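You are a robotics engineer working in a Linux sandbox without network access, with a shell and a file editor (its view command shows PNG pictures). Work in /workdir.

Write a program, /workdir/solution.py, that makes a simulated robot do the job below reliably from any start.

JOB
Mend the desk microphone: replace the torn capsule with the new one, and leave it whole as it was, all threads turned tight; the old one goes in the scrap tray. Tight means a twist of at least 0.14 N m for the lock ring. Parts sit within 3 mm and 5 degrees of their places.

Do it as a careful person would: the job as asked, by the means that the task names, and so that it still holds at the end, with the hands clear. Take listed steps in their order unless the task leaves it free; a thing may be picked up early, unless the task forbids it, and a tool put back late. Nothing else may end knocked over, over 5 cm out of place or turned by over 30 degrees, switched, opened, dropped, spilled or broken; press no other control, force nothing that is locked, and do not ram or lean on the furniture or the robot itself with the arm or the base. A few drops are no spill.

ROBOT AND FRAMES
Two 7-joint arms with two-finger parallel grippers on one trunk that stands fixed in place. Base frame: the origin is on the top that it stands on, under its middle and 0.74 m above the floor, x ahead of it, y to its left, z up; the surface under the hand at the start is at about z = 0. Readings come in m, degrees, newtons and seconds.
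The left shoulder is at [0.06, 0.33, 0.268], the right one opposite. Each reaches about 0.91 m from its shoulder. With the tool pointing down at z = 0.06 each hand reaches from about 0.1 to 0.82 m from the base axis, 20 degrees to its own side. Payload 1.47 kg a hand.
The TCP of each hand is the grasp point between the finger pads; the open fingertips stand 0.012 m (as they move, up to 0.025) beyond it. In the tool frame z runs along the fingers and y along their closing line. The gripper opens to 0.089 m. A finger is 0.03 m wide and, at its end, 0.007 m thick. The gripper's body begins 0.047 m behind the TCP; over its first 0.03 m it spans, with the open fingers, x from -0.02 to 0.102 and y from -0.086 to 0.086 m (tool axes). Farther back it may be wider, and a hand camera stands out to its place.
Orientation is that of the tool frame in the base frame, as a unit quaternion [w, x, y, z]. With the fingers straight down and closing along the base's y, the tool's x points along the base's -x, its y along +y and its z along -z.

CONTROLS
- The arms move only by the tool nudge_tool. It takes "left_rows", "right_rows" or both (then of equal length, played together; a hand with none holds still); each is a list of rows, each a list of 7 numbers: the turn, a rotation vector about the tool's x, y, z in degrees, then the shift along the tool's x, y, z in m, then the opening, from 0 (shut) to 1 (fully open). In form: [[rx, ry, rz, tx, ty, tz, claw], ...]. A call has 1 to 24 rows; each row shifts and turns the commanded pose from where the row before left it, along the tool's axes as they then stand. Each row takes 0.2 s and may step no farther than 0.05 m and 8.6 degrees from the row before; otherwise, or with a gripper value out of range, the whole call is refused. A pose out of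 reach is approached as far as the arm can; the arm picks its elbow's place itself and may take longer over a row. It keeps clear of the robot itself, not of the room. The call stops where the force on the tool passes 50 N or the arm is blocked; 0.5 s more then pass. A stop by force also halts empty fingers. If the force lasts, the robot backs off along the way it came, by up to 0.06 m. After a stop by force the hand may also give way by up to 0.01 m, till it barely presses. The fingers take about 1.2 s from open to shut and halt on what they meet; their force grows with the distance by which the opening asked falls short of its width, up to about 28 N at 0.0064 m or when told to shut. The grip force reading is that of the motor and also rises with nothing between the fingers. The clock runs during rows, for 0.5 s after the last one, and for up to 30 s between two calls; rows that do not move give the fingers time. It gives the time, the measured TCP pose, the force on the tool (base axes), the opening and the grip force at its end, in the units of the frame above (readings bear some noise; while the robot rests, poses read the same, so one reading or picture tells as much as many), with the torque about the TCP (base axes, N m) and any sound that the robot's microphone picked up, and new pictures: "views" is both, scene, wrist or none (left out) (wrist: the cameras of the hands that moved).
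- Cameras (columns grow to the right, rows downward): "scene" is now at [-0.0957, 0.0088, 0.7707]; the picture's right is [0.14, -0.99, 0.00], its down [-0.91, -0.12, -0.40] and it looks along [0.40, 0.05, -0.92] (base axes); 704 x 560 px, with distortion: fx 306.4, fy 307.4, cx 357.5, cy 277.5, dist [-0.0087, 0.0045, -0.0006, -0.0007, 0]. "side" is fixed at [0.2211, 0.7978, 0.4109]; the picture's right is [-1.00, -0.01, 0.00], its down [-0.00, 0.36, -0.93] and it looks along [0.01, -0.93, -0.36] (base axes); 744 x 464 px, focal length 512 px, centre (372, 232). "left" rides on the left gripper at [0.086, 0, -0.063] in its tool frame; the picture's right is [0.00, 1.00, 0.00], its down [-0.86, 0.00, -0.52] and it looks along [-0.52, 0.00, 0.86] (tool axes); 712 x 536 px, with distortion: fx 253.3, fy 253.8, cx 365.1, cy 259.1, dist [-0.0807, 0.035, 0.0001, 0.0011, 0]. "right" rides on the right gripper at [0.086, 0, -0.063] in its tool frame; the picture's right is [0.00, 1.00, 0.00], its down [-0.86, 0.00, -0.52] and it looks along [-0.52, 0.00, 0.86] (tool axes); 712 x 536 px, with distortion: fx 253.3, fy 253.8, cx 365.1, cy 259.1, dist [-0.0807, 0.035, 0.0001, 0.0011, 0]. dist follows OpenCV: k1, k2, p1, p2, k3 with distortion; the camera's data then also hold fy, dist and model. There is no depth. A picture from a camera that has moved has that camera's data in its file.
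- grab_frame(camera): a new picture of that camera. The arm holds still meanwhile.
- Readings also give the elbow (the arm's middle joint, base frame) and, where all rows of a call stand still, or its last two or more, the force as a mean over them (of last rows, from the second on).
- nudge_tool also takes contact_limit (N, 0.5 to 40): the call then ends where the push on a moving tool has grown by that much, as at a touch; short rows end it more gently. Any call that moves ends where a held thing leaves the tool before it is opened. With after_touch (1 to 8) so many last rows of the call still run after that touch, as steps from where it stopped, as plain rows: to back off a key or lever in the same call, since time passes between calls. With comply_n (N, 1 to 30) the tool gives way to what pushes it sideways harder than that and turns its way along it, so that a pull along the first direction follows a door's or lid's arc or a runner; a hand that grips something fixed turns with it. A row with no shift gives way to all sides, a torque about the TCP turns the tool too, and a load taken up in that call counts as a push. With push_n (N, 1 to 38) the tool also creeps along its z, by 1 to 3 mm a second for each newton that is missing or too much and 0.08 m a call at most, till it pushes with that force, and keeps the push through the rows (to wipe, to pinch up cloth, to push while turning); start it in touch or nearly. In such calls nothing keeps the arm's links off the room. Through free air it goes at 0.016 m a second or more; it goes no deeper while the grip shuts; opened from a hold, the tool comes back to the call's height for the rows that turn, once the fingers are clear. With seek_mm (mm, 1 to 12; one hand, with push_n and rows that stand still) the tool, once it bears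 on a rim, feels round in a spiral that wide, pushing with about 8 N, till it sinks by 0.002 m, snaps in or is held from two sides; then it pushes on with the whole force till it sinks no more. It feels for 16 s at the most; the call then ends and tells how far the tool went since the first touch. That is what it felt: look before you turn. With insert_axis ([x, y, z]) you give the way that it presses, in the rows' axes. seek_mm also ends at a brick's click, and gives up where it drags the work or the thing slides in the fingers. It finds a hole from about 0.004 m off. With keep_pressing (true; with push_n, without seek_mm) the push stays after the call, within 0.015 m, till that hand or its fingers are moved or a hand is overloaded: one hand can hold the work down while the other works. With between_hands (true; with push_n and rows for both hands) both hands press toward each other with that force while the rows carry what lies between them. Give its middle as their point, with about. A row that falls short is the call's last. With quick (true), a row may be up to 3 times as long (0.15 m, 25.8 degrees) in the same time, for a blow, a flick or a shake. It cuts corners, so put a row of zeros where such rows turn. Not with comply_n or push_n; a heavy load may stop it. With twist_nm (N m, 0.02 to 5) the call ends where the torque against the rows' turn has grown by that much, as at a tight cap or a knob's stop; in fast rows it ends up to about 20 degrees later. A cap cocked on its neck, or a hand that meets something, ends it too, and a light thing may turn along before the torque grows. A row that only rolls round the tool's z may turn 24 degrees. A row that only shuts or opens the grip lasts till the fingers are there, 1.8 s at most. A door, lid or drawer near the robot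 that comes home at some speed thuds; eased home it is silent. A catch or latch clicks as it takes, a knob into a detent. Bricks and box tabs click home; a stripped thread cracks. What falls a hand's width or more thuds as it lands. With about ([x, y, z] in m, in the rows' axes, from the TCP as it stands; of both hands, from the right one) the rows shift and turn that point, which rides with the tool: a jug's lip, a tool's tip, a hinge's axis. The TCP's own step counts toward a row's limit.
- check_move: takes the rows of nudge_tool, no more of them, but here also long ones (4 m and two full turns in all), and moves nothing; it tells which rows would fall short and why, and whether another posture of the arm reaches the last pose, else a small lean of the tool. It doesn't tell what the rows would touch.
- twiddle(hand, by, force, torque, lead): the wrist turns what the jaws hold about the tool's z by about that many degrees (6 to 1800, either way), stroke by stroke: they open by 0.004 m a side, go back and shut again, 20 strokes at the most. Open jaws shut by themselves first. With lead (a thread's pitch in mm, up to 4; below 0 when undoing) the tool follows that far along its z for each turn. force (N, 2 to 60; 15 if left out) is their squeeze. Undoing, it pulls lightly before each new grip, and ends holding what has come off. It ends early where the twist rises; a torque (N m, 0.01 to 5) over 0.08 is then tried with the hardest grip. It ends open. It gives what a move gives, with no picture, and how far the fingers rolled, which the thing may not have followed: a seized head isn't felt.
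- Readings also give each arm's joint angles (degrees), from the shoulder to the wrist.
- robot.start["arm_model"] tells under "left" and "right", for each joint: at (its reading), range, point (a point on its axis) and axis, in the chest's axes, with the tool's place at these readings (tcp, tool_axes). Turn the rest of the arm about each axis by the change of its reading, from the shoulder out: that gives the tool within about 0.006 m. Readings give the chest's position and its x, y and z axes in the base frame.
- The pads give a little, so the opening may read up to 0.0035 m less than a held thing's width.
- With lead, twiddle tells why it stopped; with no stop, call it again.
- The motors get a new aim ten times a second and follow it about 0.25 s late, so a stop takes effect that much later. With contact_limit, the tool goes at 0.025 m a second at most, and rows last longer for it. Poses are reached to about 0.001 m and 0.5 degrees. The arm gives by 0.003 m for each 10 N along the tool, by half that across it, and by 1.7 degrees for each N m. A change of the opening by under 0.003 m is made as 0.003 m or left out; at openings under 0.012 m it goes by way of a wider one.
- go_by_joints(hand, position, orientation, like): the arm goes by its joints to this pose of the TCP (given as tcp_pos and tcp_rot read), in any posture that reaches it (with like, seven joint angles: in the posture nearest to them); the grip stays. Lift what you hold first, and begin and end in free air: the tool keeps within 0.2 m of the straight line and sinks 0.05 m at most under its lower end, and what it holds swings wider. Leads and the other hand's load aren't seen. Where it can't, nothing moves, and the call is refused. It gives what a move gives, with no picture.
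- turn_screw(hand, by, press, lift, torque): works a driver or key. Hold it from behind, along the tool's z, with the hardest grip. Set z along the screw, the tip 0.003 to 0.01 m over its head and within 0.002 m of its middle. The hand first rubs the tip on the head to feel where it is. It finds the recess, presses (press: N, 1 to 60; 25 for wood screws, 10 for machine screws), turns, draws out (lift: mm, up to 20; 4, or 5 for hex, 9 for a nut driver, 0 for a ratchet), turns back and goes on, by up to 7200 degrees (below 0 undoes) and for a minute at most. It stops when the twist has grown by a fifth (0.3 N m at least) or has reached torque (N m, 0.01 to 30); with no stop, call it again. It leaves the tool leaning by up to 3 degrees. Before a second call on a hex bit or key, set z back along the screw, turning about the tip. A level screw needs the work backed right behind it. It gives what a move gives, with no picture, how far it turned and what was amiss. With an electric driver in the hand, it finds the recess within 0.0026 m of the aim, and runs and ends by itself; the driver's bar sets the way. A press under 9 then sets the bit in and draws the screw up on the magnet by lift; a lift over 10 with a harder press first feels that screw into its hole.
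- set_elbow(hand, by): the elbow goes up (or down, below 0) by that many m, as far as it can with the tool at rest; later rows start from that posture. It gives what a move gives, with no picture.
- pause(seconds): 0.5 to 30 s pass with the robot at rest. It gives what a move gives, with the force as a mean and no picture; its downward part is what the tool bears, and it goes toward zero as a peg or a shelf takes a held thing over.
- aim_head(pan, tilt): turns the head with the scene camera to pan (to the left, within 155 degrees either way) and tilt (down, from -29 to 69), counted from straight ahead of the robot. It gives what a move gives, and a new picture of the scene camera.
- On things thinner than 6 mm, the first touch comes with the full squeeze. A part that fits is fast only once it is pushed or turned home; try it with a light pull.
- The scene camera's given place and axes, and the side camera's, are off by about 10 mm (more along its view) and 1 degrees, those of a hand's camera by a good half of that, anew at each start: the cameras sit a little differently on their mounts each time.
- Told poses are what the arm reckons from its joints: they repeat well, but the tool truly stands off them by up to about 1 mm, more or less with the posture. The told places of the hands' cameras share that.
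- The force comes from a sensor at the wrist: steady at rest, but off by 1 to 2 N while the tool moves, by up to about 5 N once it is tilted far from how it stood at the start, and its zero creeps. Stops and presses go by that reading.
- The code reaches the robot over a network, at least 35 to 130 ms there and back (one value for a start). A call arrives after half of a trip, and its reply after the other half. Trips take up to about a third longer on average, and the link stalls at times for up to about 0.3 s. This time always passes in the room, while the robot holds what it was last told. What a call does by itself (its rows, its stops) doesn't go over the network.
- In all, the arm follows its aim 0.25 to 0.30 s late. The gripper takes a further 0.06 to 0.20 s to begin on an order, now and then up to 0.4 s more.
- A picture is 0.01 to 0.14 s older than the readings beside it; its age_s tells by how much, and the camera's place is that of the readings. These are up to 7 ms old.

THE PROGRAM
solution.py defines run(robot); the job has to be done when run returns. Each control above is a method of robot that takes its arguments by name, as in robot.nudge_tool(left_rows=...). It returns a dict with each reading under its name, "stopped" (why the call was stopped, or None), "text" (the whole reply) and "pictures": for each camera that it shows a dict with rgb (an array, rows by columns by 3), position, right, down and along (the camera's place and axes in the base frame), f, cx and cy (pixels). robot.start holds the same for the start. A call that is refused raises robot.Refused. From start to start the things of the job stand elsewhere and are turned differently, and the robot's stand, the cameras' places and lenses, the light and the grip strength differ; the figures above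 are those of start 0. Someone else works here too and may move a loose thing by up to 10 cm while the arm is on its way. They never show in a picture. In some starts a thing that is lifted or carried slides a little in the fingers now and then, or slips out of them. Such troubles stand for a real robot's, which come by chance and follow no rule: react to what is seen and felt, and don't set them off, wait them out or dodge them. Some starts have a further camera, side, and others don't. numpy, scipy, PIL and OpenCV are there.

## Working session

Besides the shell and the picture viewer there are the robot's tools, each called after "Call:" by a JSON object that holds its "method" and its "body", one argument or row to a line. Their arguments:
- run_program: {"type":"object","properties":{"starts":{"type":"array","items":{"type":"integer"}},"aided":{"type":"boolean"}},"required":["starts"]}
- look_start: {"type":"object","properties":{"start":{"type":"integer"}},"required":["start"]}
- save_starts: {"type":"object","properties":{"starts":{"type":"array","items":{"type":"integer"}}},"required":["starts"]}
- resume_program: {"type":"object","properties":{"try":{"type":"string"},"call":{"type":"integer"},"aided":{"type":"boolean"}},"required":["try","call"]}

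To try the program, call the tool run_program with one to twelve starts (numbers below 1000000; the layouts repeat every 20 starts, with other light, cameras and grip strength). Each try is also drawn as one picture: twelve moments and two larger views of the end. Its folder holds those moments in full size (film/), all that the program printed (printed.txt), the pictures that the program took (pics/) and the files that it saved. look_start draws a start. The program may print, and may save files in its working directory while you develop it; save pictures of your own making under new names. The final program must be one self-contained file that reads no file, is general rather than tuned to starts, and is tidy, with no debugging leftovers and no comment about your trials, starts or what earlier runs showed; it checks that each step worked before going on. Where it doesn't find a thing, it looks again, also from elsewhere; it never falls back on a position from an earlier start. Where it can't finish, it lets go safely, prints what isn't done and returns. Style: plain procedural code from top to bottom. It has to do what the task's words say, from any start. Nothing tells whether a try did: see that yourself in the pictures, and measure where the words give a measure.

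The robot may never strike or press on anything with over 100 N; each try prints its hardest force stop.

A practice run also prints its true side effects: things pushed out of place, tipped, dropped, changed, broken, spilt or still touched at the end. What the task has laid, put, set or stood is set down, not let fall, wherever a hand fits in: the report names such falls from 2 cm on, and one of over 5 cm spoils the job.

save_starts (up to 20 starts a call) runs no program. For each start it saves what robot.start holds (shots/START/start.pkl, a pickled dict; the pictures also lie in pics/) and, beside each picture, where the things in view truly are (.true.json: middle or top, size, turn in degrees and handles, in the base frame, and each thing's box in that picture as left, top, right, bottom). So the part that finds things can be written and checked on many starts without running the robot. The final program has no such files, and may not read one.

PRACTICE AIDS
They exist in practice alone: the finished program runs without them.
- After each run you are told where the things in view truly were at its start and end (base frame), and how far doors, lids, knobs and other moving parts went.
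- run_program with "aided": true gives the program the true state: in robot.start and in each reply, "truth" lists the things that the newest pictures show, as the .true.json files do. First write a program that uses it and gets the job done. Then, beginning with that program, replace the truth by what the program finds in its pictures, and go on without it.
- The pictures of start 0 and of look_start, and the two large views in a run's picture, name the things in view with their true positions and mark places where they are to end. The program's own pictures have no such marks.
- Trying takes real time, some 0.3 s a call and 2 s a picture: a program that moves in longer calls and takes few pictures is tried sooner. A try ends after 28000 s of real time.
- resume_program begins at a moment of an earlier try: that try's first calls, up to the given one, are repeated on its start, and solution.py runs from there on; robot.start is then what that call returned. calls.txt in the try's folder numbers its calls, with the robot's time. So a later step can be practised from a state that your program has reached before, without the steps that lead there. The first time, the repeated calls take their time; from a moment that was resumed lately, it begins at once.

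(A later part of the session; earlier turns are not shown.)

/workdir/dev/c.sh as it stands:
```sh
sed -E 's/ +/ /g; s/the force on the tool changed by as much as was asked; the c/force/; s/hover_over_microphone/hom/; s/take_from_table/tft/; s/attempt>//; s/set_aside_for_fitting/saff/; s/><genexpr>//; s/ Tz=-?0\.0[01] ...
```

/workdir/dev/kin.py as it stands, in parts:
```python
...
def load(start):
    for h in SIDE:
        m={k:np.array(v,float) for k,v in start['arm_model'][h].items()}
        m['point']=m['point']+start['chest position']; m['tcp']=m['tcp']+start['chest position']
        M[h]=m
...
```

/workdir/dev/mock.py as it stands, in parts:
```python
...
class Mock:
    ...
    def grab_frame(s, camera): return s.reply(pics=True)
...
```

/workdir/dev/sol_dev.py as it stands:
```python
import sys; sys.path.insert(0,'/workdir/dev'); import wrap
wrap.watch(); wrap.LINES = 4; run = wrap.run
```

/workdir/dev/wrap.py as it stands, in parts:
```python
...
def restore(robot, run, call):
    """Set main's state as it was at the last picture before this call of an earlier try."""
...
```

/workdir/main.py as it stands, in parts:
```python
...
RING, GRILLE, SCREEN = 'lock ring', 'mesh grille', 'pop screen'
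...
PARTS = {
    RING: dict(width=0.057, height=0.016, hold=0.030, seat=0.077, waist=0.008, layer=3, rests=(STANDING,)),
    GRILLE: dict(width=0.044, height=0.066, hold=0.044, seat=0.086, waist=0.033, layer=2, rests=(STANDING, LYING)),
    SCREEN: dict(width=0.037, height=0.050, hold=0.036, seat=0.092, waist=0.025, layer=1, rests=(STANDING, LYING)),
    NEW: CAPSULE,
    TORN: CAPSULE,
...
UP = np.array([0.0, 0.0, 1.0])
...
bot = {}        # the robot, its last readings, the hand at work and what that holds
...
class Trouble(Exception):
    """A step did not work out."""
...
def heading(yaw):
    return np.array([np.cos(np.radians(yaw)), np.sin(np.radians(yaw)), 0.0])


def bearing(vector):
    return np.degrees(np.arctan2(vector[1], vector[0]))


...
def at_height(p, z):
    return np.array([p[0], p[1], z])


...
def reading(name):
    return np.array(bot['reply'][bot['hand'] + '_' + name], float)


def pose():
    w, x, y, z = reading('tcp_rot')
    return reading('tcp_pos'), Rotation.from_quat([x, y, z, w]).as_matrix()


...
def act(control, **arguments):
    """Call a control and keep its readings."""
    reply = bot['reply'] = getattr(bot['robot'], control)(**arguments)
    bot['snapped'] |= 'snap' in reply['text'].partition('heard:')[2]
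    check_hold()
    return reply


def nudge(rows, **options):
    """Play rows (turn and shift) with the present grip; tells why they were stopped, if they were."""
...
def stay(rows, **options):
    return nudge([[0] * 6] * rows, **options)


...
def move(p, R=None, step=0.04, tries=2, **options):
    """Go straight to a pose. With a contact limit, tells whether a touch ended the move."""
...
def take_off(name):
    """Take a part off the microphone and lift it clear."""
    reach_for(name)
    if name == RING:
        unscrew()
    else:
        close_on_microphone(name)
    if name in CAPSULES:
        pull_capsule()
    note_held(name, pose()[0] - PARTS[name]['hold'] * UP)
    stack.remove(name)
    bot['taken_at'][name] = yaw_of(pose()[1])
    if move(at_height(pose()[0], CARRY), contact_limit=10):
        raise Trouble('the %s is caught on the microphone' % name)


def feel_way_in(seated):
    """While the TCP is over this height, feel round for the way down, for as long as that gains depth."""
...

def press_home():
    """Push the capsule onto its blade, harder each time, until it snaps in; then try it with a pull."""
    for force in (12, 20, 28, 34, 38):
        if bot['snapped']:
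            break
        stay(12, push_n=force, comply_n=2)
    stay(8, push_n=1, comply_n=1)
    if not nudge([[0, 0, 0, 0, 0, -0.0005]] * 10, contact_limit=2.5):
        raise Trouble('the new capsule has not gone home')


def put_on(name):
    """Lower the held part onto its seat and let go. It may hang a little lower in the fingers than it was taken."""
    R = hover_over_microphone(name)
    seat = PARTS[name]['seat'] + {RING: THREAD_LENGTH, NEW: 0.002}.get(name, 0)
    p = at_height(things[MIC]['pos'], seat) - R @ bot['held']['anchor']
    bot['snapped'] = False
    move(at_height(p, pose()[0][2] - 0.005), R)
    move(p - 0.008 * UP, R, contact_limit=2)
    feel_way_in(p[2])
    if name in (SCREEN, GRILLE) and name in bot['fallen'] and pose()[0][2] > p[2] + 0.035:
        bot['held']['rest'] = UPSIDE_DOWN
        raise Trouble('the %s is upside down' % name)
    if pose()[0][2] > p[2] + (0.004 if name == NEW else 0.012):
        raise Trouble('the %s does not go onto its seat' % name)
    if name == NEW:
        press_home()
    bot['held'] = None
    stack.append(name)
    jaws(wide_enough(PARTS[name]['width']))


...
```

Call:
{"method": "resume_program", "body": {
  "try": "044_start214",
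  "call": 228,
  "aided": true
}}

```text
start 214: the program ran to its end; ended at 481 s after 65 calls; force stops 0; side effects: cm ring is still touched; picture: runs/045_start214/film.png
truly, at the start (base frame, m): microphone body middle [0.142, 0.117, 0.053], turned -60.0 degrees; mesh grille middle [0.142, 0.117, 0.119], turned -60.0 degrees; new capsule middle [0.381, -0.06, 0.007], turned 1.0 degrees; lock ring middle [0.142, 0.117, 0.085], turned -60.0 degrees; scrap tray top [0.225, 0.38, 0.003], turned -90.0 degrees; microphone leaflet middle [0.448, 0.246, 0.133], turned -108.0 degrees; scrap tray middle [0.225, 0.38, 0.013], turned -90.0 degrees
truly, at the end (base frame, m): microphone body middle [0.141, 0.108, 0.053], turned -59.0 degrees; mesh grille middle [0.141, 0.108, 0.119], turned -45.0 degrees; new capsule middle [0.141, 0.108, 0.117], turned -61.0 degrees; lock ring middle [0.148, 0.109, 0.166], turned -21.0 degrees; torn capsule middle [0.227, 0.382, 0.023], turned -103.0 degrees; scrap tray top [0.225, 0.381, 0.003], turned -90.0 degrees; scrap tray middle [0.225, 0.381, 0.013], turned -90.0 degrees; microphone leaflet middle [0.448, 0.246, 0.133], turned -108.0 degrees
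3.8] T [-0.003 -0.071 -0.01 ] r [-18.   1.   0.]
   z 0.1595 F [-0.8 -0.8 -5.9] T [-0.014 -0.13  -0.02 ] r [-21.   2.   3.]
(0, 3)
   at
   [0.5 1.1]
   True
   z 0.1655 F [0.2 0.1 0.6] T [ 0.028 -0.015  0.01 ] r [ 24.  35. -12.]
   z 0.1642 F [-1.  -2.1 -3.7] T [ 0.122 -0.053  0.001] r [-10. -23.  16.]
   z 0.1640 F [-2.3 -3.5 -6.2] T [ 0.196 -0.097  0.011] r [-11. -21.  16.]
(0, -3)
   at
   [ 0.4 -1.9]
   True
   z 0.1631 F [ 0.1  0.1 -0.1] T [-0.039 -0.044 -0.   ] r [-44.  39. -20.]
   z 0.1623 F [-1.3  1.5 -4.5] T [-0.081 -0.107 -0.031] r [-22.  13.  11.]
   z 0.1623 F [-0.1  1.5 -5.5] T [-0.063 -0.121 -0.021] r [-21.  11.   3.]
(2.5, 2.5)
   at
   [2.6 1.4]
   True
   z 0.1712 F [-0.1  0.1 -0. ] T [0.031 0.004 0.   ] r [  0.   0. -40.]
   z 0.1652 F [-1.4 -2.  -4.5] T [ 0.069 -0.175  0.   ] r [-30. -12.  14.]
   z 0.1637 F [-2.8 -2.7 -7.7] T [ 0.199 -0.189  0.011] r [-20. -20.  14.]
(-2.5, 2.5)
   at
   [-1.6  1.1]
   True
   z 0.1816 F [ 0.3 -0.1 -0.4] T [ 0.008 -0.012  0.   ] r [-19. -13. -12.]
   z 0.1725 F [ 0.6 -0.3 -0.9] T [-0.025 -0.026 -0.   ] r [-19.  19. -18.]
   z 0.1627 F [ 1.3 -2.9 -4.4] T [ 0.115 -0.093  0.04 ] r [-18. -19.   7.]
(6, 0)
   at
   [ 6.3 -0.8]
   True
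   z 0.1691 F [ 0.1 -0.2 -0.1] T [-0.053 -0.011 -0.   ] r [ -10.   53. -120.]
   z 0.1684 F [-2.4 -0.  -4.4] T [ 0.055 -0.142 -0.01 ] r [-25. -11.  14.]
   z 0.1671 F [-3.4 -0.4 -6.9] T [ 0.012 -0.267  0.009] r [-31.  -1.  15.]
(-6, 0)
   at
   [-3.2 -0.3]
   True
   z 0.1890 F [ 0.2 -0.4  0.3] T [-0.024  0.035 -0.   ] r [-39. -27.  -0.]
   z 0.1872 F [ 2.  -0.7 -4.4] T [-0.038  0.18   0.01 ] r [33.  6. 14.]
   z 0.1856 F [ 3.2  0.  -6.3] T [-0.05   0.172  0.02 ] r [22.  5. 11.]
(-9, 0)
   at
   [-8.7 -0. ]
   True
   z 0.1907 F [-4.   0.   2.7] T [-0.064 -0.181 -0.001] r [21. -8. 31.]
   z 0.1899 F [-2.6 -0.2 -0.7] T [-0.095  0.038 -0.   ] r [  4.   9. -17.]
   z 0.1884 F [-2.1  0.4 -2.5] T [-0.145  0.098 -0.001] r [ 22.  33. -14.]
(0, 5)
   at
   [1.1 3.9]
   True
   z 0.1787 F [ 0.7 -0.6 -1. ] T [-0.03   0.005  0.02 ] r [-4.  8. -8.]
   z 0.1727 F [-0.2 -1.8 -1.3] T [-0.045 -0.022 -0.   ] r [ -6.  12. -15.]
   z 0.1724 F [-3.5 -2.8 -8.6] T [ 0.204 -0.22  -0.059] r [-18. -21.  14.]
[('microphone body', [0.141, 0.108, 0.053], 0), ('mesh grille', [0.141, 0.108, 0.119], 0), ('new capsule', [0.141, 0.108, 0.117], 0), ('lock ring', [0.148, 0.109, 0.166], 19), ('scrap tray', [0.225, 0.381, 0.013], 0), ('microphone leaflet', [0.448, 0.246, 0.133], 0)] [0.1481 0.1131 0.1867]
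taken
```

```bash
cd /workdir && head -16 runs/045_start214/printed.txt; head -24 runs/045_start214/log.txt | bash dev/c.sh; ls runs/045_start214/pics | tail -2
```

```text
(3, 0)
   at
   [ 3.6 -0.2]
   True
   z 0.1770 F [-0.5 -0.1  0.1] T [-0.027  0.076  0.   ] r [ -25.   -9. -144.]
   z 0.1745 F [-2.4 -0.6 -4.5] T [ 0.018 -0.125 -0.01 ] r [-21.  -4.  12.]
   z 0.1721 F [-2.  -1.4 -5.4] T [ 0.12  -0.175 -0.01 ] r [-26. -19.  15.]
(-3, 0)
   at
   [-2.3 -0.4]
   True
   z 0.1598 F [-0.2 -0.1  0.1] T [-0.004  0.031 -0.01 ] r [-25. -26. -70.]
   z 0.1596 F [-0.1 -0.6 -3.8] T [-0.003 -0.071 -0.01 ] r [-18.   1.   0.]
   z 0.1595 F [-0.8 -0.8 -5.9] T [-0.014 -0.13  -0.02 ] r [-21.   2.   3.]
(0, 3)
   at
229 [402] r move p=[0.1442 0.1182 0.1904] y=-100 F=[-0.2, 0.1, -1.0] op=0.0561 
230 [404] r p=[0.1443 0.1184 0.1902] y=-100 F=[-0.1, 0.6, -1.1] op=0.0561 
231 [405] r move contact_limit=2 p=[0.1429 0.1182 0.177 ] y=-100 F=[-0.3, 0.1, -1.2] op=0.0561 STOP force 
232 [407] r push_n=4 p=[0.1428 0.1184 0.1745] y=-100 F=[-1.1, -1.7, 3.4] Tz=0.02 op=0.0561 
233 [408] r push_n=7 p=[0.143 0.1192 0.1721] y=-100 F=[-1.9, -1.1, 4.3] Tz=0.02 op=0.0561 
234 [409] r move p=[0.1428 0.1181 0.1869] y=-101 op=0.0561 
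235 [410] r move p=[0.1426 0.1122 0.1891] y=-100 op=0.0561 
236 [411] r p=[0.1425 0.1125 0.1893] y=-100 F=[-0.1, 0.7, -1.0] op=0.0561 
237 [413] r move contact_limit=2 p=[0.142 0.1131 0.1598] y=-101 F=[-0.2, 0.5, -1.1] op=0.0561 STOP force 
238 [415] r push_n=4 p=[0.1419 0.1133 0.1596] y=-101 F=[-0.7, 0.7, 2.8] op=0.0561 
239 [416] r push_n=7 p=[0.1418 0.1135 0.1595] y=-100 F=[-1.1, 0.0, 4.9] Tz=0.02 op=0.0561 
240 [417] r move p=[0.1417 0.1112 0.1859] y=-101 Tz=0.02 op=0.0561 
241 [418] r move>move p=[0.1427 0.1124 0.1903] y=-101 F=[0.0, 0.5, -1.4] op=0.0561 
242 [419] r move p=[0.145 0.1158 0.1901] y=-101 F=[-0.2, 0.5, -1.0] Tz=0.02 op=0.0561 
243 [420] r p=[0.1446 0.1154 0.1905] y=-101 op=0.0561 
244 [422] r move contact_limit=2 p=[0.1452 0.1148 0.1655] y=-101 F=[-0.1, 0.7, -1.5] op=0.0561 STOP force 
245 [424] r push_n=4 p=[0.1438 0.1158 0.1642] y=-100 F=[-2.5, -0.1, 2.8] op=0.0561 
246 [425] r push_n=7 p=[0.1438 0.1159 0.164 ] y=-100 F=[-4.1, -1.2, 5.3] op=0.0561 
247 [426] r move p=[0.1473 0.1144 0.1868] y=-101 F=[-0.1, 0.1, -1.3] op=0.0561 
248 [427] r move p=[0.139 0.1164 0.19 ] y=-100 op=0.0561 
249 [428] r p=[0.1393 0.1163 0.1899] y=-100 F=[0.2, 0.3, -1.0] op=0.0561 
250 [430] r move contact_limit=2 p=[0.1397 0.116 0.1631] y=-100 op=0.0561 STOP force 
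251 [432] r push_n=4 p=[0.1408 0.1164 0.1623] y=-101 F=[1.4, -1.3, 3.5] Tz=0.04 op=0.0561 
252 [433] r push_n=7 p=[0.1408 0.1164 0.1623] y=-101 F=[1.6, -0.1, 4.5] Tz=0.03 op=0.0561 
337_right.json
337_right.png
```

```bash
cd /workdir && python3 - <<'EOF'
s = open('main.py').read()
s = s.replace('''def press_home():''', '''def wrench():
    act('pause', seconds=0.5)
    return np.array([reading('contact_force'), reading('wrist_torque')])


def thread_ring():
    """Lower the ring past the grille's top. A push on its rim would tip it in the fingers and jam it,
    so after a light touch it is lifted and shifted toward the side that touched."""
    top = PARTS[GRILLE]['seat'] + PARTS[GRILLE]['height'] + PARTS[RING]['hold']
    move(at_height(pose()[0], top + 0.012))
    for _ in range(10):
        free = wrench()
        if not move(at_height(pose()[0], top - 0.028), step=0.002, contact_limit=2):
            return
        stay(4, push_n=2)
        toward = at_height(np.cross(*(wrench() - free)), 0)
        shift = 0.002 * toward / max(np.linalg.norm(toward), 0.05)
        nudge([[0, 0, 0, 0, 0, -0.005], [0, 0, 0, *pose()[1].T @ shift]])
    raise Trouble('the lock ring does not go over the grille')


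def press_home():''')
s = s.replace('''    move(p - 0.008 * UP, R, contact_limit=2)
    feel_way_in(p[2])''', '''    if name == RING:
        thread_ring()
        p = at_height(pose()[0], p[2])
    move(p - 0.008 * UP, R, contact_limit=2)
    feel_way_in(p[2])''')
open('main.py', 'w').write(s)
EOF
cat > solution.py <<'EOF'
import sys; sys.path.insert(0,'/workdir/dev'); import wrap, numpy as np
m = wrap.m; wrap.SAVE = False
def run(robot):
    import contextlib, io
    out = sys.stdout
    with open('log.txt', 'w', buffering=1) as f, contextlib.redirect_stdout(f):
        P = wrap.restore(robot, '044_start214', 228)
        p0, R = m.pose()
        def truth():
            T = {t['name']: t for t in P.grab_frame(camera='right')['truth']}
            return np.array(T[m.MIC]['centre']), np.array(T[m.RING]['centre']), T[m.RING]['tilt'], T[m.GRILLE]['tilt']
        mic, ring, _, _ = truth()
        for off in ((3,0),(-3,0),(0,3),(0,-3),(2.5,2.5),(-2.5,2.5),(6,0),(-6,0),(-9,0),(0,5),(9,2),(2,0),(-2,-1)):
            p = m.at_height(mic - ring + m.pose()[0] + R @ [off[0]/1000, off[1]/1000, 0], 0.2)
            m.move(p, R); n = P.n; t = m.bot['reply']['clock']
            try: m.thread_ring(); ok = 'ok'
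            except m.Trouble as e: ok = str(e)
            t = m.bot['reply']['clock'] - t; n = P.n - n; q = m.pose()[0]
            m.move(m.at_height(q, 0.2), R)
            mic, ring, tilt, gt = truth()
            print(off, ok, 'probes', (n - 3) / 5, 't %.0f' % t, 'shift', (1000 * R.T @ (q - p)).round(1)[:2], 'mic', mic[:2], 'held', (1000 * R.T @ (ring - m.pose()[0])).round(1), 'tilt', tilt, gt, file=out)
EOF
```

```text
(no output)
```

Call:
{"method": "resume_program", "body": {
  "try": "044_start214",
  "call": 228,
  "aided": true
}}

```text
start 214: the program ran to its end; ended at 824 s after 338 calls; force stops 0; side effects: cm ring is still touched; picture: runs/046_start214/film.png
truly, at the start (base frame, m): microphone body middle [0.142, 0.117, 0.053], turned -60.0 degrees; mesh grille middle [0.142, 0.117, 0.119], turned -60.0 degrees; new capsule middle [0.381, -0.06, 0.007], turned 1.0 degrees; lock ring middle [0.142, 0.117, 0.085], turned -60.0 degrees; scrap tray top [0.225, 0.38, 0.003], turned -90.0 degrees; microphone leaflet middle [0.448, 0.246, 0.133], turned -108.0 degrees; scrap tray middle [0.225, 0.38, 0.013], turned -90.0 degrees
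truly, at the end (base frame, m): microphone body middle [0.141, 0.109, 0.053], turned -59.0 degrees; mesh grille middle [0.141, 0.109, 0.119], turned -45.0 degrees; lock ring middle [0.14, 0.107, 0.179], turned -22.0 degrees; torn capsule middle [0.227, 0.382, 0.023], turned -103.0 degrees; scrap tray top [0.225, 0.381, 0.003], turned -90.0 degrees; scrap tray middle [0.225, 0.381, 0.013], turned -90.0 degrees; microphone leaflet middle [0.448, 0.246, 0.133], turned -108.0 degrees
(3, 0) ok probes 2.0 t 18 shift [-3.9 -0.2] mic [0.141 0.109] held [-2.7  0.3 22.1] tilt 1 0
(-3, 0) ok probes 1.0 t 13 shift [ 1.8 -1.3] mic [0.141 0.109] held [-2.4  0.5 22.7] tilt 2 0
(0, 3) ok probes 1.0 t 13 shift [-0.6 -2.1] mic [0.141 0.109] held [-2.7  0.4 21.7] tilt 2 0
(0, -3) ok probes 1.0 t 13 shift [-0.1  2.6] mic [0.141 0.109] held [-2.9  0.  22.6] tilt 2 0
(2.5, 2.5) the lock ring does not go over the grille probes 9.6 t 64 shift [-2.4 -2.5] mic [0.141 0.109] held [-3.7  0.1 22.2] tilt 1 0
(-2.5, 2.5) the lock ring does not go over the grille probes 9.6 t 63 shift [-3.  -2.8] mic [0.141 0.109] held [-2.7  0.4 21.4] tilt 0 7
(6, 0) ok probes 3.0 t 25 shift [-5.2 -1.1] mic [0.141 0.109] held [-3.1  0.6 21.7] tilt 1 0
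(-6, 0) ok probes 3.0 t 24 shift [ 4.  -0.5] mic [0.141 0.109] held [-3.1  0.3 22.2] tilt 0 0
(-9, 0) the lock ring does not go over the grille probes 9.6 t 64 shift [ 7.  -2.1] mic [0.141 0.109] held [-2.4  0.3 21.4] tilt 3 0
(0, 5) ok probes 3.0 t 24 shift [-0.6 -4.3] mic [0.141 0.109] held [-2.7 -0.1 22. ] tilt 3 0
(9, 2) ok probes 7.0 t 48 shift [-9.4 -2.1] mic [0.141 0.109] held [-3.4  0.5 21.7] tilt 2 0
(2, 0) ok probes 1.0 t 13 shift [-2.3 -0.8] mic [0.141 0.109] held [-3.7  0.6 21.5] tilt 3 0
(-2, -1) ok probes 1.0 t 13 shift [-0.7  0. ] mic [0.141 0.109] held [-2.8 -0.1 21.6] tilt 3 0
```

```bash
cd /workdir && sed -n 50,205p runs/046_start214/log.txt | grep -v "wrench" | sed -E 's/thread_ring>?//; s/\[[0-9]+\] r//' | bash dev/c.sh 90 | head -100
```

```text
283 push_n=2 p=[0.1446 0.1132 0.1723] y=-100 F=[0.0, 1.2, -1.6] Tz=0.02 op=0.0561 
285 p=[0.1454 0.1148 0.1777] y=-100 op=0.0561 
287 move contact_limit=2 p=[0.1456 0.1143 0.1772] y=-100 F=[-0.2, 1.0, -1.4] Tz=0.02 op=0.
288 push_n=2 p=[0.1448 0.115 0.1763] y=-101 F=[-2.1, -1.0, 3.6] Tz=0.05 op=0.0561 
290 p=[0.144 0.1138 0.1794] y=-101 F=[-0.5, 0.6, -1.2] Tz=0.02 op=0.0561 
292 move contact_limit=2 p=[0.1433 0.1139 0.1658] y=-101 op=0.0561 STOP force 
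293 push_n=2 p=[0.1434 0.1143 0.1658] y=-101 F=[-2.5, -1.6, 3.3] Tz=0.02 op=0.0561 
295 p=[0.1422 0.1137 0.1693] y=-101 F=[0.0, 0.6, -1.0] op=0.0561 
297 move contact_limit=2 p=[0.142 0.1142 0.1644] y=-101 op=0.0561 STOP force 
298 push_n=2 p=[0.142 0.1143 0.1641] y=-101 F=[-0.3, -0.3, 1.8] Tz=0.02 op=0.0561 
300 p=[0.143 0.1113 0.1672] y=-101 F=[0.1, 0.7, -1.1] op=0.0561 
302 move contact_limit=2 p=[0.1428 0.1123 0.1656] y=-101 Tz=0.02 op=0.0561 STOP force 
303 push_n=2 p=[0.1425 0.1121 0.1653] y=-101 F=[-0.1, -0.1, 2.1] Tz=0.03 op=0.0561 
305 p=[0.1411 0.1124 0.1685] y=-101 F=[0.3, 0.6, -1.4] Tz=0.02 op=0.0561 
307 move contact_limit=2 p=[0.1407 0.113 0.1598] y=-101 F=[-0.4, 0.5, -1.1] Tz=0.02 op=0.0
308 push_n=2 p=[0.1408 0.1131 0.1597] y=-101 F=[-0.4, 0.5, 2.3] op=0.0561 
310 p=[0.1423 0.1111 0.1635] y=-100 F=[-0.3, 1.1, -1.2] op=0.0561 
312 move contact_limit=2 p=[0.1422 0.1112 0.1596] y=-101 op=0.0561 STOP force 
313 push_n=2 p=[0.1421 0.1117 0.1597] y=-101 F=[-0.6, 0.3, 2.9] op=0.0561 
315 p=[0.142 0.1094 0.1627] y=-101 F=[-0.2, 1.4, -1.3] op=0.0561 
317 move contact_limit=2 p=[0.142 0.1097 0.1593] y=-101 F=[-0.5, 1.7, -0.1] op=0.0561 STOP
318 push_n=2 p=[0.1418 0.1101 0.1585] y=-101 F=[-0.7, 2.5, 1.6] op=0.0561 
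320 p=[0.1428 0.1102 0.1617] y=-101 F=[-0.3, 0.4, -1.3] op=0.0561 
322 move contact_limit=2 p=[0.1426 0.1113 0.1601] y=-101 Tz=0.02 op=0.0561 STOP force 
323 push_n=2 p=[0.1426 0.111 0.1599] y=-101 F=[-0.3, 0.8, 1.5] op=0.0561 
325 p=[0.1414 0.1127 0.1634] y=-100 F=[0.0, 0.0, -1.9] Tz=0.03 op=0.0561 
327 move contact_limit=2 p=[0.1413 0.1129 0.1598] y=-100 F=[0.0, 0.5, -1.0] op=0.0561 STOP
328 push_n=2 p=[0.1417 0.1125 0.1549] y=-100 F=[-0.1, 0.6, -1.2] op=0.0561 
330 p=[0.1415 0.112 0.1602] y=-100 F=[-0.2, 0.2, -1.2] Tz=0.02 op=0.0561 
331 move p=[0.1415 0.1125 0.2002] y=-100 F=[0.1, 1.1, -1.0] op=0.0561 
333 move p=[0.1433 0.1092 0.1998] y=-101 op=0.0561 
334 move p=[0.1436 0.1092 0.194 ] y=-100 Tz=0.02 op=0.0561 
336 move contact_limit=2 p=[0.1436 0.1098 0.1764] y=-100 Tz=0.03 op=0.0561 STOP force 
337 push_n=2 p=[0.1435 0.1098 0.1744] y=-100 F=[-0.6, 0.2, 3.2] Tz=0.03 op=0.0561 
339 p=[0.1425 0.1091 0.177 ] y=-101 F=[0.6, 1.2, -1.6] op=0.0561 
341 move contact_limit=2 p=[0.1425 0.1086 0.1742] y=-101 F=[-0.1, 0.9, -1.4] op=0.0561 STO
342 push_n=2 p=[0.1423 0.1086 0.17 ] y=-100 F=[0.1, 0.7, -1.4] Tz=0.02 op=0.0561 
344 p=[0.1417 0.1084 0.1753] y=-101 F=[0.3, 0.4, -1.4] Tz=0.02 op=0.0561 
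346 move contact_limit=2 p=[0.1416 0.1087 0.1751] y=-100 F=[-0.4, 0.2, -1.3] op=0.0561 STO
347 push_n=2 p=[0.1416 0.1089 0.1685] y=-100 F=[-0.1, 0.3, -1.0] op=0.0561 
349 p=[0.1402 0.1097 0.1741] y=-100 op=0.0561 
351 move contact_limit=2 p=[0.1404 0.1101 0.1653] y=-100 F=[-0.3, 1.2, -1.0] op=0.0561 STO
352 push_n=2 p=[0.1405 0.1103 0.1644] y=-101 F=[0.1, 1.7, 1.9] Tz=0.02 op=0.0561 
354 p=[0.1391 0.1106 0.1679] y=-100 F=[0.4, 0.6, -1.5] op=0.0561 
356 move contact_limit=2 p=[0.1396 0.1118 0.1643] y=-101 Tz=0.02 op=0.0561 STOP force 
357 push_n=2 p=[0.1394 0.1119 0.1642] y=-101 F=[1.0, 0.7, 2.7] op=0.0561 
359 p=[0.1395 0.1126 0.1668] y=-101 F=[0.1, 0.5, -1.3] op=0.0561 
361 move contact_limit=2 p=[0.1399 0.1133 0.1642] y=-101 op=0.0561 STOP force 
362 push_n=2 p=[0.1401 0.1135 0.164 ] y=-100 F=[-0.3, 0.4, 2.7] op=0.0561 
364 p=[0.1408 0.1145 0.1672] y=-101 F=[-0.1, 0.6, -1.5] op=0.0561 
366 move contact_limit=2 p=[0.141 0.1148 0.1637] y=-101 F=[-0.5, 0.4, -1.3] Tz=0.02 op=0.0
367 push_n=2 p=[0.1412 0.1146 0.1629] y=-100 F=[-0.2, -0.6, 1.8] Tz=0.02 op=0.0561 
369 p=[0.1401 0.1132 0.1669] y=-101 F=[-0.1, 0.6, -1.1] op=0.0561 
371 move contact_limit=2 p=[0.1403 0.1134 0.1627] y=-101 Tz=0.02 op=0.0561 STOP force 
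372 push_n=2 p=[0.14 0.113 0.1625] y=-100 F=[1.0, 0.4, 1.2] Tz=0.04 op=0.0561 
374 p=[0.1401 0.1113 0.1654] y=-101 F=[-0.3, 1.2, -1.3] op=0.0561 
376 move contact_limit=2 p=[0.1399 0.1107 0.1623] y=-101 op=0.0561 STOP force 
377 push_n=2 p=[0.1401 0.1117 0.1622] y=-101 F=[-0.5, 1.0, 2.7] op=0.0561 
379 p=[0.1412 0.1094 0.1661] y=-100 F=[-0.2, 1.5, -1.3] op=0.0561 
381 move contact_limit=2 p=[0.141 0.1094 0.1645] y=-100 F=[-0.2, 1.2, -0.6] Tz=0.02 op=0.0
382 push_n=2 p=[0.1411 0.1102 0.1637] y=-101 F=[-0.6, 2.9, 2.4] op=0.0561 
384 p=[0.1403 0.1073 0.1665] y=-101 F=[-0.3, 0.9, -1.5] op=0.0561 
385 move p=[0.141 0.1066 0.2004] y=-101 F=[-0.5, 0.6, -1.6] op=0.0561 
387 move p=[0.1413 0.118 0.1998] y=-100 F=[-0.4, -0.4, -1.1] Tz=0.02 op=0.0561 
388 move p=[0.1412 0.118 0.1943] y=-101 F=[-0.4, 0.5, -1.2] op=0.0561 
390 move contact_limit=2 p=[0.142 0.118 0.1743] y=-101 F=[-0.5, 0.9, -1.5] Tz=0.02 op=0.05
391 push_n=2 p=[0.1414 0.1174 0.1716] y=-101 F=[-0.8, -1.0, 1.1] op=0.0561 
393 p=[0.1399 0.1173 0.1759] y=-101 F=[0.2, 0.2, -1.1] Tz=0.03 op=0.0561 
395 move contact_limit=2 p=[0.1401 0.1169 0.1669] y=-101 Tz=0.03 op=0.0561 STOP force 
396 push_n=2 p=[0.1404 0.117 0.1668] y=-101 F=[0.1, -2.3, 2.6] op=0.0561 
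398 p=[0.1404 0.1153 0.1704] y=-101 F=[-0.2, 0.7, -1.3] op=0.0561 
400 move contact_limit=2 p=[0.1403 0.1153 0.1652] y=-101 F=[0.1, 0.2, -1.3] Tz=0.02 op=0.0
401 push_n=2 p=[0.1405 0.1152 0.165 ] y=-101 F=[-0.1, -0.5, 1.6] op=0.0561 
403 p=[0.1405 0.1132 0.1685] y=-101 F=[-0.1, 0.9, -1.4] Tz=0.02 op=0.0561 
405 move contact_limit=2 p=[0.1402 0.1128 0.1543] y=-100 op=0.0561 
406 move p=[0.1399 0.113 0.2007] y=-100 F=[-0.4, 0.5, -1.0] Tz=0.02 op=0.0561 
408 move p=[0.1398 0.1066 0.1991] y=-101 op=0.0561 
409 move p=[0.1397 0.1062 0.1942] y=-100 F=[-0.2, 0.5, -1.0] op=0.0561 
411 move contact_limit=2 p=[0.1399 0.1068 0.1778] y=-100 F=[-0.1, 0.5, -1.1] op=0.0561 STO
412 push_n=2 p=[0.1401 0.1074 0.1764] y=-101 F=[-0.4, 1.8, 1.9] Tz=0.02 op=0.0561 
414 p=[0.1412 0.1077 0.1784] y=-101 F=[-0.4, 0.5, -1.5] op=0.0561 
416 move contact_limit=2 p=[0.1413 0.1088 0.1661] y=-101 F=[-0.4, 2.2, 0.6] op=0.0561 STOP
417 push_n=2 p=[0.1413 0.1086 0.1662] y=-101 F=[-0.6, 3.0, 1.6] op=0.0561 
419 p=[0.1404 0.11 0.1693] y=-101 F=[-0.3, 0.7, -1.4] op=0.0561 
421 move contact_limit=2 p=[0.1406 0.1104 0.1647] y=-101 F=[-0.1, 0.9, -1.6] op=0.0561 STO
422 push_n=2 p=[0.1402 0.1104 0.1597] y=-101 op=0.0561 
424 p=[0.1404 0.1101 0.165 ] y=-101 F=[-0.5, 0.5, -1.1] op=0.0561 
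426 move contact_limit=2 p=[0.1402 0.1104 0.1536] y=-101 F=[-0.3, 1.0, -0.5] op=0.0561 
427 move p=[0.1402 0.11 0.2002] y=-101 F=[-0.3, 0.3, -1.2] op=0.0561 
429 move p=[0.1396 0.1031 0.1995] y=-101 F=[-0.6, 0.3, -1.2] op=0.0561 
430 move p=[0.14 0.1029 0.1945] y=-101 F=[0.1, 0.6, -1.0] op=0.0561 
432 move contact_limit=2 p=[0.1403 0.1035 0.1792] y=-101 F=[-0.4, 0.9, -1.2] op=0.0561 STO
433 push_n=2 p=[0.1404 0.1052 0.1771] y=-101 F=[0.0, 2.4, 1.7] op=0.0561 
435 p=[0.1411 0.1048 0.1808] y=-101 op=0.0561 
437 move contact_limit=2 p=[0.1412 0.1051 0.1769] y=-101 F=[-0.1, 1.5, -0.4] op=0.0561 STO
438 push_n=2 p=[0.1412 0.1062 0.1761] y=-101 F=[-0.6, 3.0, 2.2] op=0.0561 
440 p=[0.14 0.1073 0.1795] y=-101 op=0.0561 
442 move contact_limit=2 p=[0.1402 0.1075 0.1748] y=-101 op=0.0561 STOP force 
```

```bash
cd /workdir && python3 - <<'EOF'
import glob, pickle, cv2, numpy as np
fs = sorted(glob.glob('runs/044_start214/meta_*_right.pkl'))
out = []
for f in fs:
    d = pickle.load(open(f,'rb'))
    w = d['where']
    T = {t['name']: t for t in d['truth']}
    if 'take_from_table' in w and 'fit' in w and 'mesh grille' in T and len(d['stack']) == 2 or ('put_on' in w and d['held'] and d['held']['name'] in ('mesh grille', 'lock ring')):
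        im = cv2.imread(f.replace('meta_', 'pics/').replace('.pkl', '.png'))
        print(f, w[-3:], T['mesh grille'].get('box'))
        out.append(cv2.resize(im[230:480, 240:490], None, fx=2.2, fy=2.2, interpolation=cv2.INTER_CUBIC))
cv2.imwrite('my/grille.png', np.hstack(out))
EOF
```

```text
runs/044_start214/meta_199_right.pkl ['take_from_table', 'measure', 'take_view'] None[ WARN:0@0.014] global loadsave.cpp:275 findDecoder imread_('runs/044_start214/pics/199_right.png'): can't open/read file: check file path/integrity
Traceback (most recent call last):
  File "<stdin>", line 11, in <module>
TypeError: 'NoneType' object is not subscriptable
```

View /workdir/my/grille.png

```text
The path /workdir/my/grille.png does not exist. Please provide a valid path.
```

```bash
cd /workdir && ls runs/044_start214/pics | grep png | tail -9 | tr '\n' ' '; ls runs/044_start214/meta* | tail -9 | sed 's/.*meta_//' | tr '\n' ' '
```

```text
186_right.png 194_right.png 196_right.png 213_right.png 221_right.png 234_right.png 242_right.png 254_right.png 266_right.png 156_right.pkl 163_right.pkl 165_right.pkl 180_right.pkl 187_right.pkl 199_right.pkl 206_right.pkl 217_right.pkl 228_right.pkl 
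```

```bash
cd /workdir && python3 - <<'EOF'
import glob, pickle, cv2, numpy as np
fs = sorted(glob.glob('runs/044_start214/meta_*_right.pkl'))
ps = sorted(glob.glob('runs/044_start214/pics/*_right.png'))
print(len(fs), len(ps))
out = []
for f, p in list(zip(fs[::-1], ps[::-1]))[:4]:
    d = pickle.load(open(f,'rb'))
    print(f, p, d['where'][-4:])
    im = cv2.imread(p)
    out.append(cv2.resize(im[200:450, 250:480], None, fx=1.8, fy=1.8, interpolation=cv2.INTER_CUBIC))
cv2.imwrite('my/grille.png', np.hstack(out))
EOF
```

```text
28 29
runs/044_start214/meta_228_right.pkl runs/044_start214/pics/266_right.png ['hover_over_microphone', 'measure_microphone', 'measure', 'take_view']
runs/044_start214/meta_217_right.pkl runs/044_start214/pics/254_right.png ['fit', 'take_from_table', 'measure', 'take_view']
runs/044_start214/meta_206_right.pkl runs/044_start214/pics/242_right.png ['hover_over_microphone', 'measure_microphone', 'measure', 'take_view']
runs/044_start214/meta_199_right.pkl runs/044_start214/pics/234_right.png ['fit', 'take_from_table', 'measure', 'take_view']
```

View /workdir/my/grille.png

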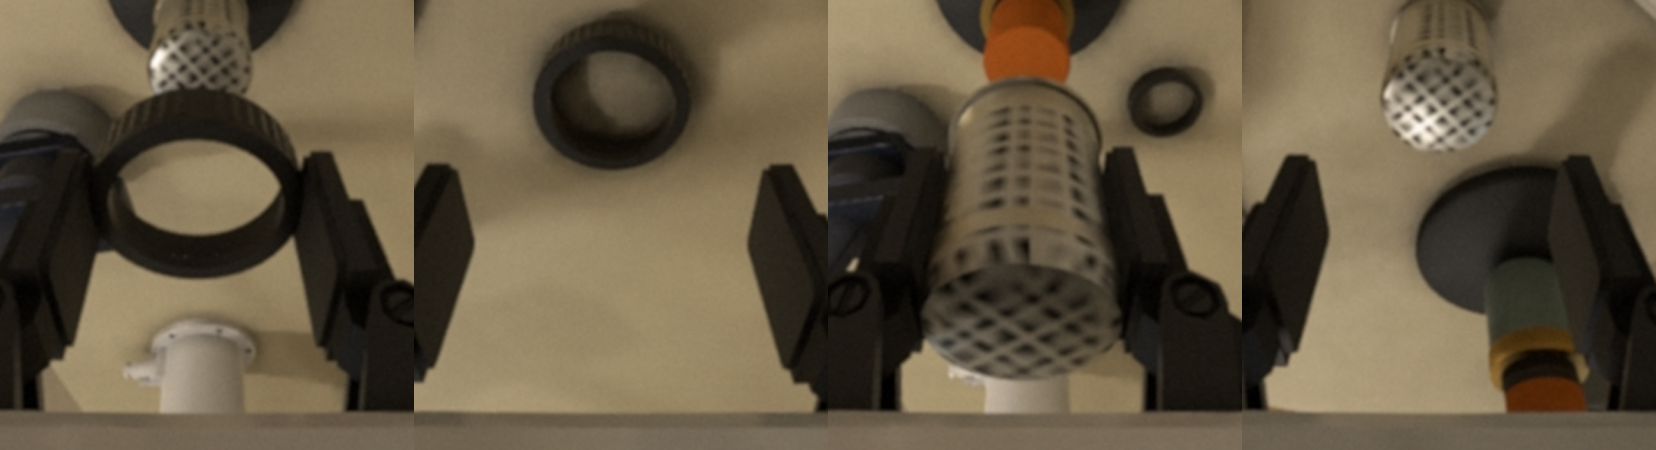

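```bash
cd /workdir && python3 - <<'EOF'
s = open('main.py').read()
a, b = s.index('def thread_ring'), s.index('def press_home')
s = s[:a] + '''def thread_ring():
    """Lower the ring past the grille's cap. Rubbing would drag the loose grille along and jam the two,
    so after a light touch the ring is lifted and shifted toward the side that touched."""
    top = PARTS[GRILLE]['seat'] + PARTS[GRILLE]['height'] + PARTS[RING]['hold']
    move(at_height(pose()[0], top + 0.006))
    free = wrench()
    for _ in range(20):
        stay(10, push_n=2)
        depth = top - pose()[0][2]
        if depth > 0.028:
            return
        force, torque = wrench() - free
        if force[2] > 1.5:
            toward = heading(bearing(np.cross(force, torque)))
            shift = np.interp(depth, (0.008, 0.022), (0.003, 0.001)) * toward
            nudge([[0, 0, 0, 0, 0, -0.004], [0, 0, 0, *pose()[1].T @ shift]])
    raise Trouble('the lock ring does not go over the grille')


''' + s[b:]
open('main.py', 'w').write(s)
s = open('solution.py').read()
s = s.replace("'probes', (n - 3) / 5,", "'calls', n,").replace("(2,0),(-2,-1))", "(2,0),(-2,-1),(1,1),(-1,1),(1.5,-1.5),(-1.5,-1.5),(0,1.5),(4,-3),(-4,-3))")
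open('solution.py', 'w').write(s)
EOF
```

```text
(no output)
```

Call:
{"method": "resume_program", "body": {
  "try": "044_start214",
  "call": 228,
  "aided": true
}}

```text
start 214: the program ran to its end; ended at 1172 s after 501 calls; force stops 0; side effects: cm ring is still touched; picture: runs/047_start214/film.png
truly, at the start (base frame, m): microphone body middle [0.142, 0.117, 0.053], turned -60.0 degrees; mesh grille middle [0.142, 0.117, 0.119], turned -60.0 degrees; new capsule middle [0.381, -0.06, 0.007], turned 1.0 degrees; lock ring middle [0.142, 0.117, 0.085], turned -60.0 degrees; scrap tray top [0.225, 0.38, 0.003], turned -90.0 degrees; microphone leaflet middle [0.448, 0.246, 0.133], turned -108.0 degrees; scrap tray middle [0.225, 0.38, 0.013], turned -90.0 degrees
truly, at the end (base frame, m): microphone body middle [0.141, 0.107, 0.053], turned -60.0 degrees; mesh grille middle [0.141, 0.107, 0.119], turned -66.0 degrees; lock ring middle [0.141, 0.106, 0.179], turned -21.0 degrees; torn capsule middle [0.227, 0.382, 0.023], turned -103.0 degrees; scrap tray top [0.225, 0.381, 0.003], turned -90.0 degrees; scrap tray middle [0.225, 0.381, 0.013], turned -90.0 degrees; microphone leaflet middle [0.448, 0.246, 0.133], turned -108.0 degrees
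(3, 0) the lock ring does not go over the grille calls 56 t 94 shift [-5.1 -2. ] mic [0.14  0.108] held [-6.9  0.5 21.5] tilt 15 0
(-3, 0) ok calls 19 t 31 shift [1.8 1.6] mic [0.14  0.108] held [-6.5  0.  22.1] tilt 13 3
(0, 3) ok calls 12 t 20 shift [-1.2 -0.7] mic [0.14  0.108] held [-6.8  0.4 22.5] tilt 13 3
(0, -3) ok calls 15 t 25 shift [-0.6  2.5] mic [0.14  0.108] held [-6.6  0.1 22.1] tilt 13 0
(2.5, 2.5) ok calls 28 t 47 shift [-3.2 -3.7] mic [0.14  0.108] held [-7.4  1.  22.2] tilt 13 0
(-2.5, 2.5) ok calls 10 t 17 shift [ 1.4 -1.4] mic [0.14  0.108] held [-6.8  0.7 22.4] tilt 12 0
(6, 0) the lock ring does not go over the grille calls 59 t 94 shift [-5.9  0. ] mic [0.14  0.108] held [-6.2  0.9 21.9] tilt 14 5
(-6, 0) the lock ring does not go over the grille calls 59 t 94 shift [-8.7  7.1] mic [0.141 0.107] held [-5.5  0.7 22.6] tilt 2 16
(-9, 0) ok calls 21 t 35 shift [7.9 0.3] mic [0.141 0.107] held [-5.7  0.1 22.6] tilt 3 0
(0, 5) ok calls 18 t 31 shift [-1.2 -3.4] mic [0.141 0.107] held [-5.7  0.8 22. ] tilt 3 0
(9, 2) ok calls 18 t 30 shift [-8.  -1.1] mic [0.141 0.107] held [-5.7  0.1 22.5] tilt 2 0
(2, 0) ok calls 10 t 17 shift [-1.8  0.4] mic [0.141 0.107] held [-4.9  0.4 22.4] tilt 2 0
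(-2, -1) ok calls 15 t 25 shift [1.  1.1] mic [0.141 0.107] held [-4.9  0.7 22.5] tilt 2 0
(1, 1) ok calls 9 t 16 shift [0.  0.1] mic [0.141 0.107] held [-4.9  0.4 21.8] tilt 2 0
(-1, 1) ok calls 12 t 21 shift [ 1.  -1.4] mic [0.141 0.107] held [-5.7 -0.  21.5] tilt 2 0
(1.5, -1.5) ok calls 12 t 21 shift [-1.4  0.5] mic [0.141 0.107] held [-4.9  0.2 21.8] tilt 2 0
(-1.5, -1.5) ok calls 15 t 25 shift [1.4 0.8] mic [0.141 0.107] held [-5.4  0.8 22.2] tilt 2 0
(0, 1.5) ok calls 15 t 25 shift [-0.1 -1.2] mic [0.141 0.107] held [-5.  -0.2 22.4] tilt 1 1
(4, -3) ok calls 22 t 36 shift [-2.7  1.5] mic [0.141 0.107] held [-5.7  0.2 21.2] tilt 1 0
(-4, -3) ok calls 15 t 25 shift [3. 3.] mic [0.141 0.107] held [-5.7  0.4 21.9] tilt 1 0
```

```bash
cd /workdir; sed -n 1,62p runs/047_start214/log.txt | grep -v "wrench" | sed -E 's/thread_ring>?//; s/\[[0-9]+\] r//' | bash dev/c.sh 90 | head -44; cat solution.py | head -5; grep -n "def thread_ring" -A18 main.py
```

```text
230 move p=[0.1433 0.1193 0.1991] y=-100 Tz=0.02 op=0.0563 
231 move p=[0.1431 0.1193 0.1881] y=-100 F=[-0.2, 0.3, -1.0] op=0.0563 
233 push_n=2 p=[0.1426 0.1191 0.1775] y=-100 Tz=0.02 op=0.0563 
235 push_n=2 p=[0.1428 0.1193 0.171 ] y=-100 F=[0.1, 0.1, -1.1] Tz=0.02 op=0.0563 
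237 push_n=2 p=[0.1428 0.1188 0.1646] y=-100 Tz=0.02 op=0.0563 
239 push_n=2 p=[0.1426 0.1191 0.1643] y=-100 F=[-0.5, -2.0, 2.3] Tz=0.03 op=0.0561 
241 p=[0.1423 0.1179 0.1671] y=-100 op=0.0561 
242 push_n=2 p=[0.1424 0.118 0.1638] y=-100 F=[-0.5, -0.4, 1.9] Tz=0.02 op=0.0561 
244 p=[0.1413 0.1166 0.1668] y=-100 F=[0.1, 0.1, -1.5] op=0.0561 
245 push_n=2 p=[0.1416 0.1171 0.1638] y=-101 F=[1.5, -0.1, 1.8] Tz=0.02 op=0.0561 
247 p=[0.142 0.1156 0.1674] y=-100 F=[-0.1, 0.1, -1.3] op=0.0561 
248 push_n=2 p=[0.1418 0.1156 0.1615] y=-100 F=[-0.1, -0.1, 1.8] Tz=0.04 op=0.0561 
250 p=[0.1407 0.1155 0.1644] y=-100 F=[0.0, 0.5, -1.0] op=0.0561 
251 push_n=2 p=[0.1409 0.115 0.16 ] y=-100 F=[0.4, -0.1, 1.8] Tz=0.02 op=0.0561 
253 p=[0.1402 0.1148 0.1632] y=-101 F=[0.2, 0.5, -1.3] op=0.0561 
254 push_n=2 p=[0.1403 0.1148 0.1602] y=-100 Tz=0.02 op=0.0561 
256 push_n=2 p=[0.1404 0.1147 0.1601] y=-100 op=0.0561 
258 push_n=2 p=[0.1403 0.1148 0.16 ] y=-100 F=[1.6, -0.2, 2.0] Tz=0.04 op=0.0561 
260 push_n=2 p=[0.1404 0.1148 0.16 ] y=-100 F=[0.0, -0.3, 2.0] Tz=0.02 op=0.0561 
262 p=[0.1407 0.1137 0.1628] y=-100 F=[0.0, 1.0, -0.8] op=0.0561 
263 push_n=2 p=[0.1406 0.1137 0.1601] y=-100 F=[-0.1, 0.2, 1.8] op=0.0561 
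265 p=[0.1406 0.1127 0.1639] y=-100 F=[-0.1, 1.3, -1.1] op=0.0561 
266 push_n=2 p=[0.1411 0.113 0.1601] y=-100 F=[0.0, 3.1, 1.9] op=0.0561 
268 p=[0.1408 0.1133 0.162 ] y=-100 Tz=0.02 op=0.0561 
269 push_n=2 p=[0.141 0.114 0.1599] y=-100 F=[-0.2, -0.7, 1.7] op=0.0561 
271 p=[0.1403 0.1137 0.1631] y=-100 op=0.0561 
272 push_n=2 p=[0.1402 0.1138 0.1593] y=-101 F=[1.7, 0.7, 1.8] op=0.0561 
274 p=[0.1407 0.1135 0.1625] y=-100 F=[-0.1, 0.4, -1.1] Tz=0.02 op=0.0561 
275 push_n=2 p=[0.1406 0.1144 0.1589] y=-100 F=[1.4, 0.0, 2.0] Tz=0.02 op=0.0561 
277 p=[0.1402 0.1131 0.1623] y=-100 F=[0.3, 3.3, 0.1] Tz=0.02 op=0.0561 
278 push_n=2 p=[0.1407 0.1135 0.16 ] y=-100 F=[-0.1, 0.7, 2.1] Tz=0.03 op=0.0561 
280 p=[0.1405 0.1122 0.1627] y=-100 F=[0.0, 0.5, -1.2] op=0.0561 
281 push_n=2 p=[0.1407 0.1132 0.1583] y=-100 F=[0.0, 3.2, 0.9] Tz=0.02 op=0.0561 
283 p=[0.1396 0.1141 0.1622] y=-100 Tz=0.02 op=0.0561 
284 push_n=2 p=[0.1402 0.1143 0.1579] y=-100 F=[0.0, 0.0, 2.1] Tz=0.03 op=0.0561 
286 p=[0.1394 0.1147 0.1608] y=-100 Tz=0.02 op=0.0561 
287 move p=[0.1397 0.1148 0.1995] y=-100 F=[0.2, 0.4, -1.1] Tz=0.02 op=0.0561 
289 move p=[0.1395 0.1119 0.2006] y=-100 F=[-0.2, 0.6, -1.2] Tz=0.02 op=0.0561 
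290 move p=[0.1397 0.112 0.1876] y=-100 F=[0.2, 0.8, -1.2] Tz=0.02 op=0.0561 
292 push_n=2 p=[0.1401 0.112 0.1817] y=-100 F=[-0.3, 2.5, 1.5] Tz=0.03 op=0.0561 
import sys; sys.path.insert(0,'/workdir/dev'); import wrap, numpy as np
m = wrap.m; wrap.SAVE = False
def run(robot):
    import contextlib, io
    out = sys.stdout
1218:def thread_ring():
1219-    """Lower the ring past the grille's cap. Rubbing would drag the loose grille along and jam the two,
1220-    so after a light touch the ring is lifted and shifted toward the side that touched."""
1221-    top = PARTS[GRILLE]['seat'] + PARTS[GRILLE]['height'] + PARTS[RING]['hold']
1222-    move(at_height(pose()[0], top + 0.006))
1223-    free = wrench()
1224-    for _ in range(20):
1225-        stay(10, push_n=2)
1226-        depth = top - pose()[0][2]
1227-        if depth > 0.028:
1228-            return
1229-        force, torque = wrench() - free
1230-        if force[2] > 1.5:
1231-            toward = heading(bearing(np.cross(force, torque)))
1232-            shift = np.interp(depth, (0.008, 0.022), (0.003, 0.001)) * toward
1233-            nudge([[0, 0, 0, 0, 0, -0.004], [0, 0, 0, *pose()[1].T @ shift]])
1234-    raise Trouble('the lock ring does not go over the grille')
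1235-
1236-
```

```bash
cd /workdir && cp dev/main_v7.py main.py && cp dev/sol_dev.py solution.py && cat dev/reg2.py && cat dev/data.py | head -60
```

```text
"""Offline regression of the whole find() on saved hand pictures: prints only the misses. usage: reg2.py RUN..."""
import sys,glob; sys.path.insert(0,'/workdir/dev'); import reg; from reg import *
def one(a):
    run=a[0]; L=[]
    for name in m.PARTS:
        for d in cases(run,name,1):
            view=setup(d,name); T=d['T'][name]; t=m.find(view,name,m.things[name]['pos'],.12); z=d['reply'][d['cam']+'_tcp_pos'][2]
            head='%s %s %-11s z%.2f t%3.0f c%.3f'%(run[5:8]+'_'+run.split('start')[1],d['file'].split('/')[-1][:3],name,z,T['tilt'],T['centre'][2])
            if t is None: L.append((1,head+' unseen')); continue
            e,dy,same=wrap.error(name,t,T); e=np.linalg.norm(e)
            L.append((not same or e>6 or abs(dy)>13,head+' %s z%.3f e%.0f y%.0f s%.2f'%(wrap.WORD[t['rest']],t['pos'][2],e,dy,t['score'])))
    return L
reg.one=one
R=collect(None,1,sys.argv[1:]); print('\n'.join(l for b,l in R if b)); print(sum(b for b,_ in R),'of',len(R))
import glob, pickle, cv2, os, numpy as np
def load(run):
    metas = sorted(glob.glob(f'{run}/meta_*.pkl'), key=lambda f: int(f.split('_')[-2]))
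    pics = [f for f in sorted(glob.glob(f'{run}/pics/*.png'), key=lambda f: int(os.path.basename(f).split('_')[0])) if not os.path.basename(f).startswith('000')]
    out = []
    for a, b in zip(metas, pics):
        d = pickle.load(open(a, 'rb')); assert d['cam'] in b, (a, b)
        d['file'] = b; d['pic']['rgb'] = cv2.imread(b)[:, :, ::-1].copy()
        d['T'] = {t['name']: {'centre': t.get('top'), 'tilt': 0, **t} for t in d['truth'] or []}
        out.append(d)
    return out
```

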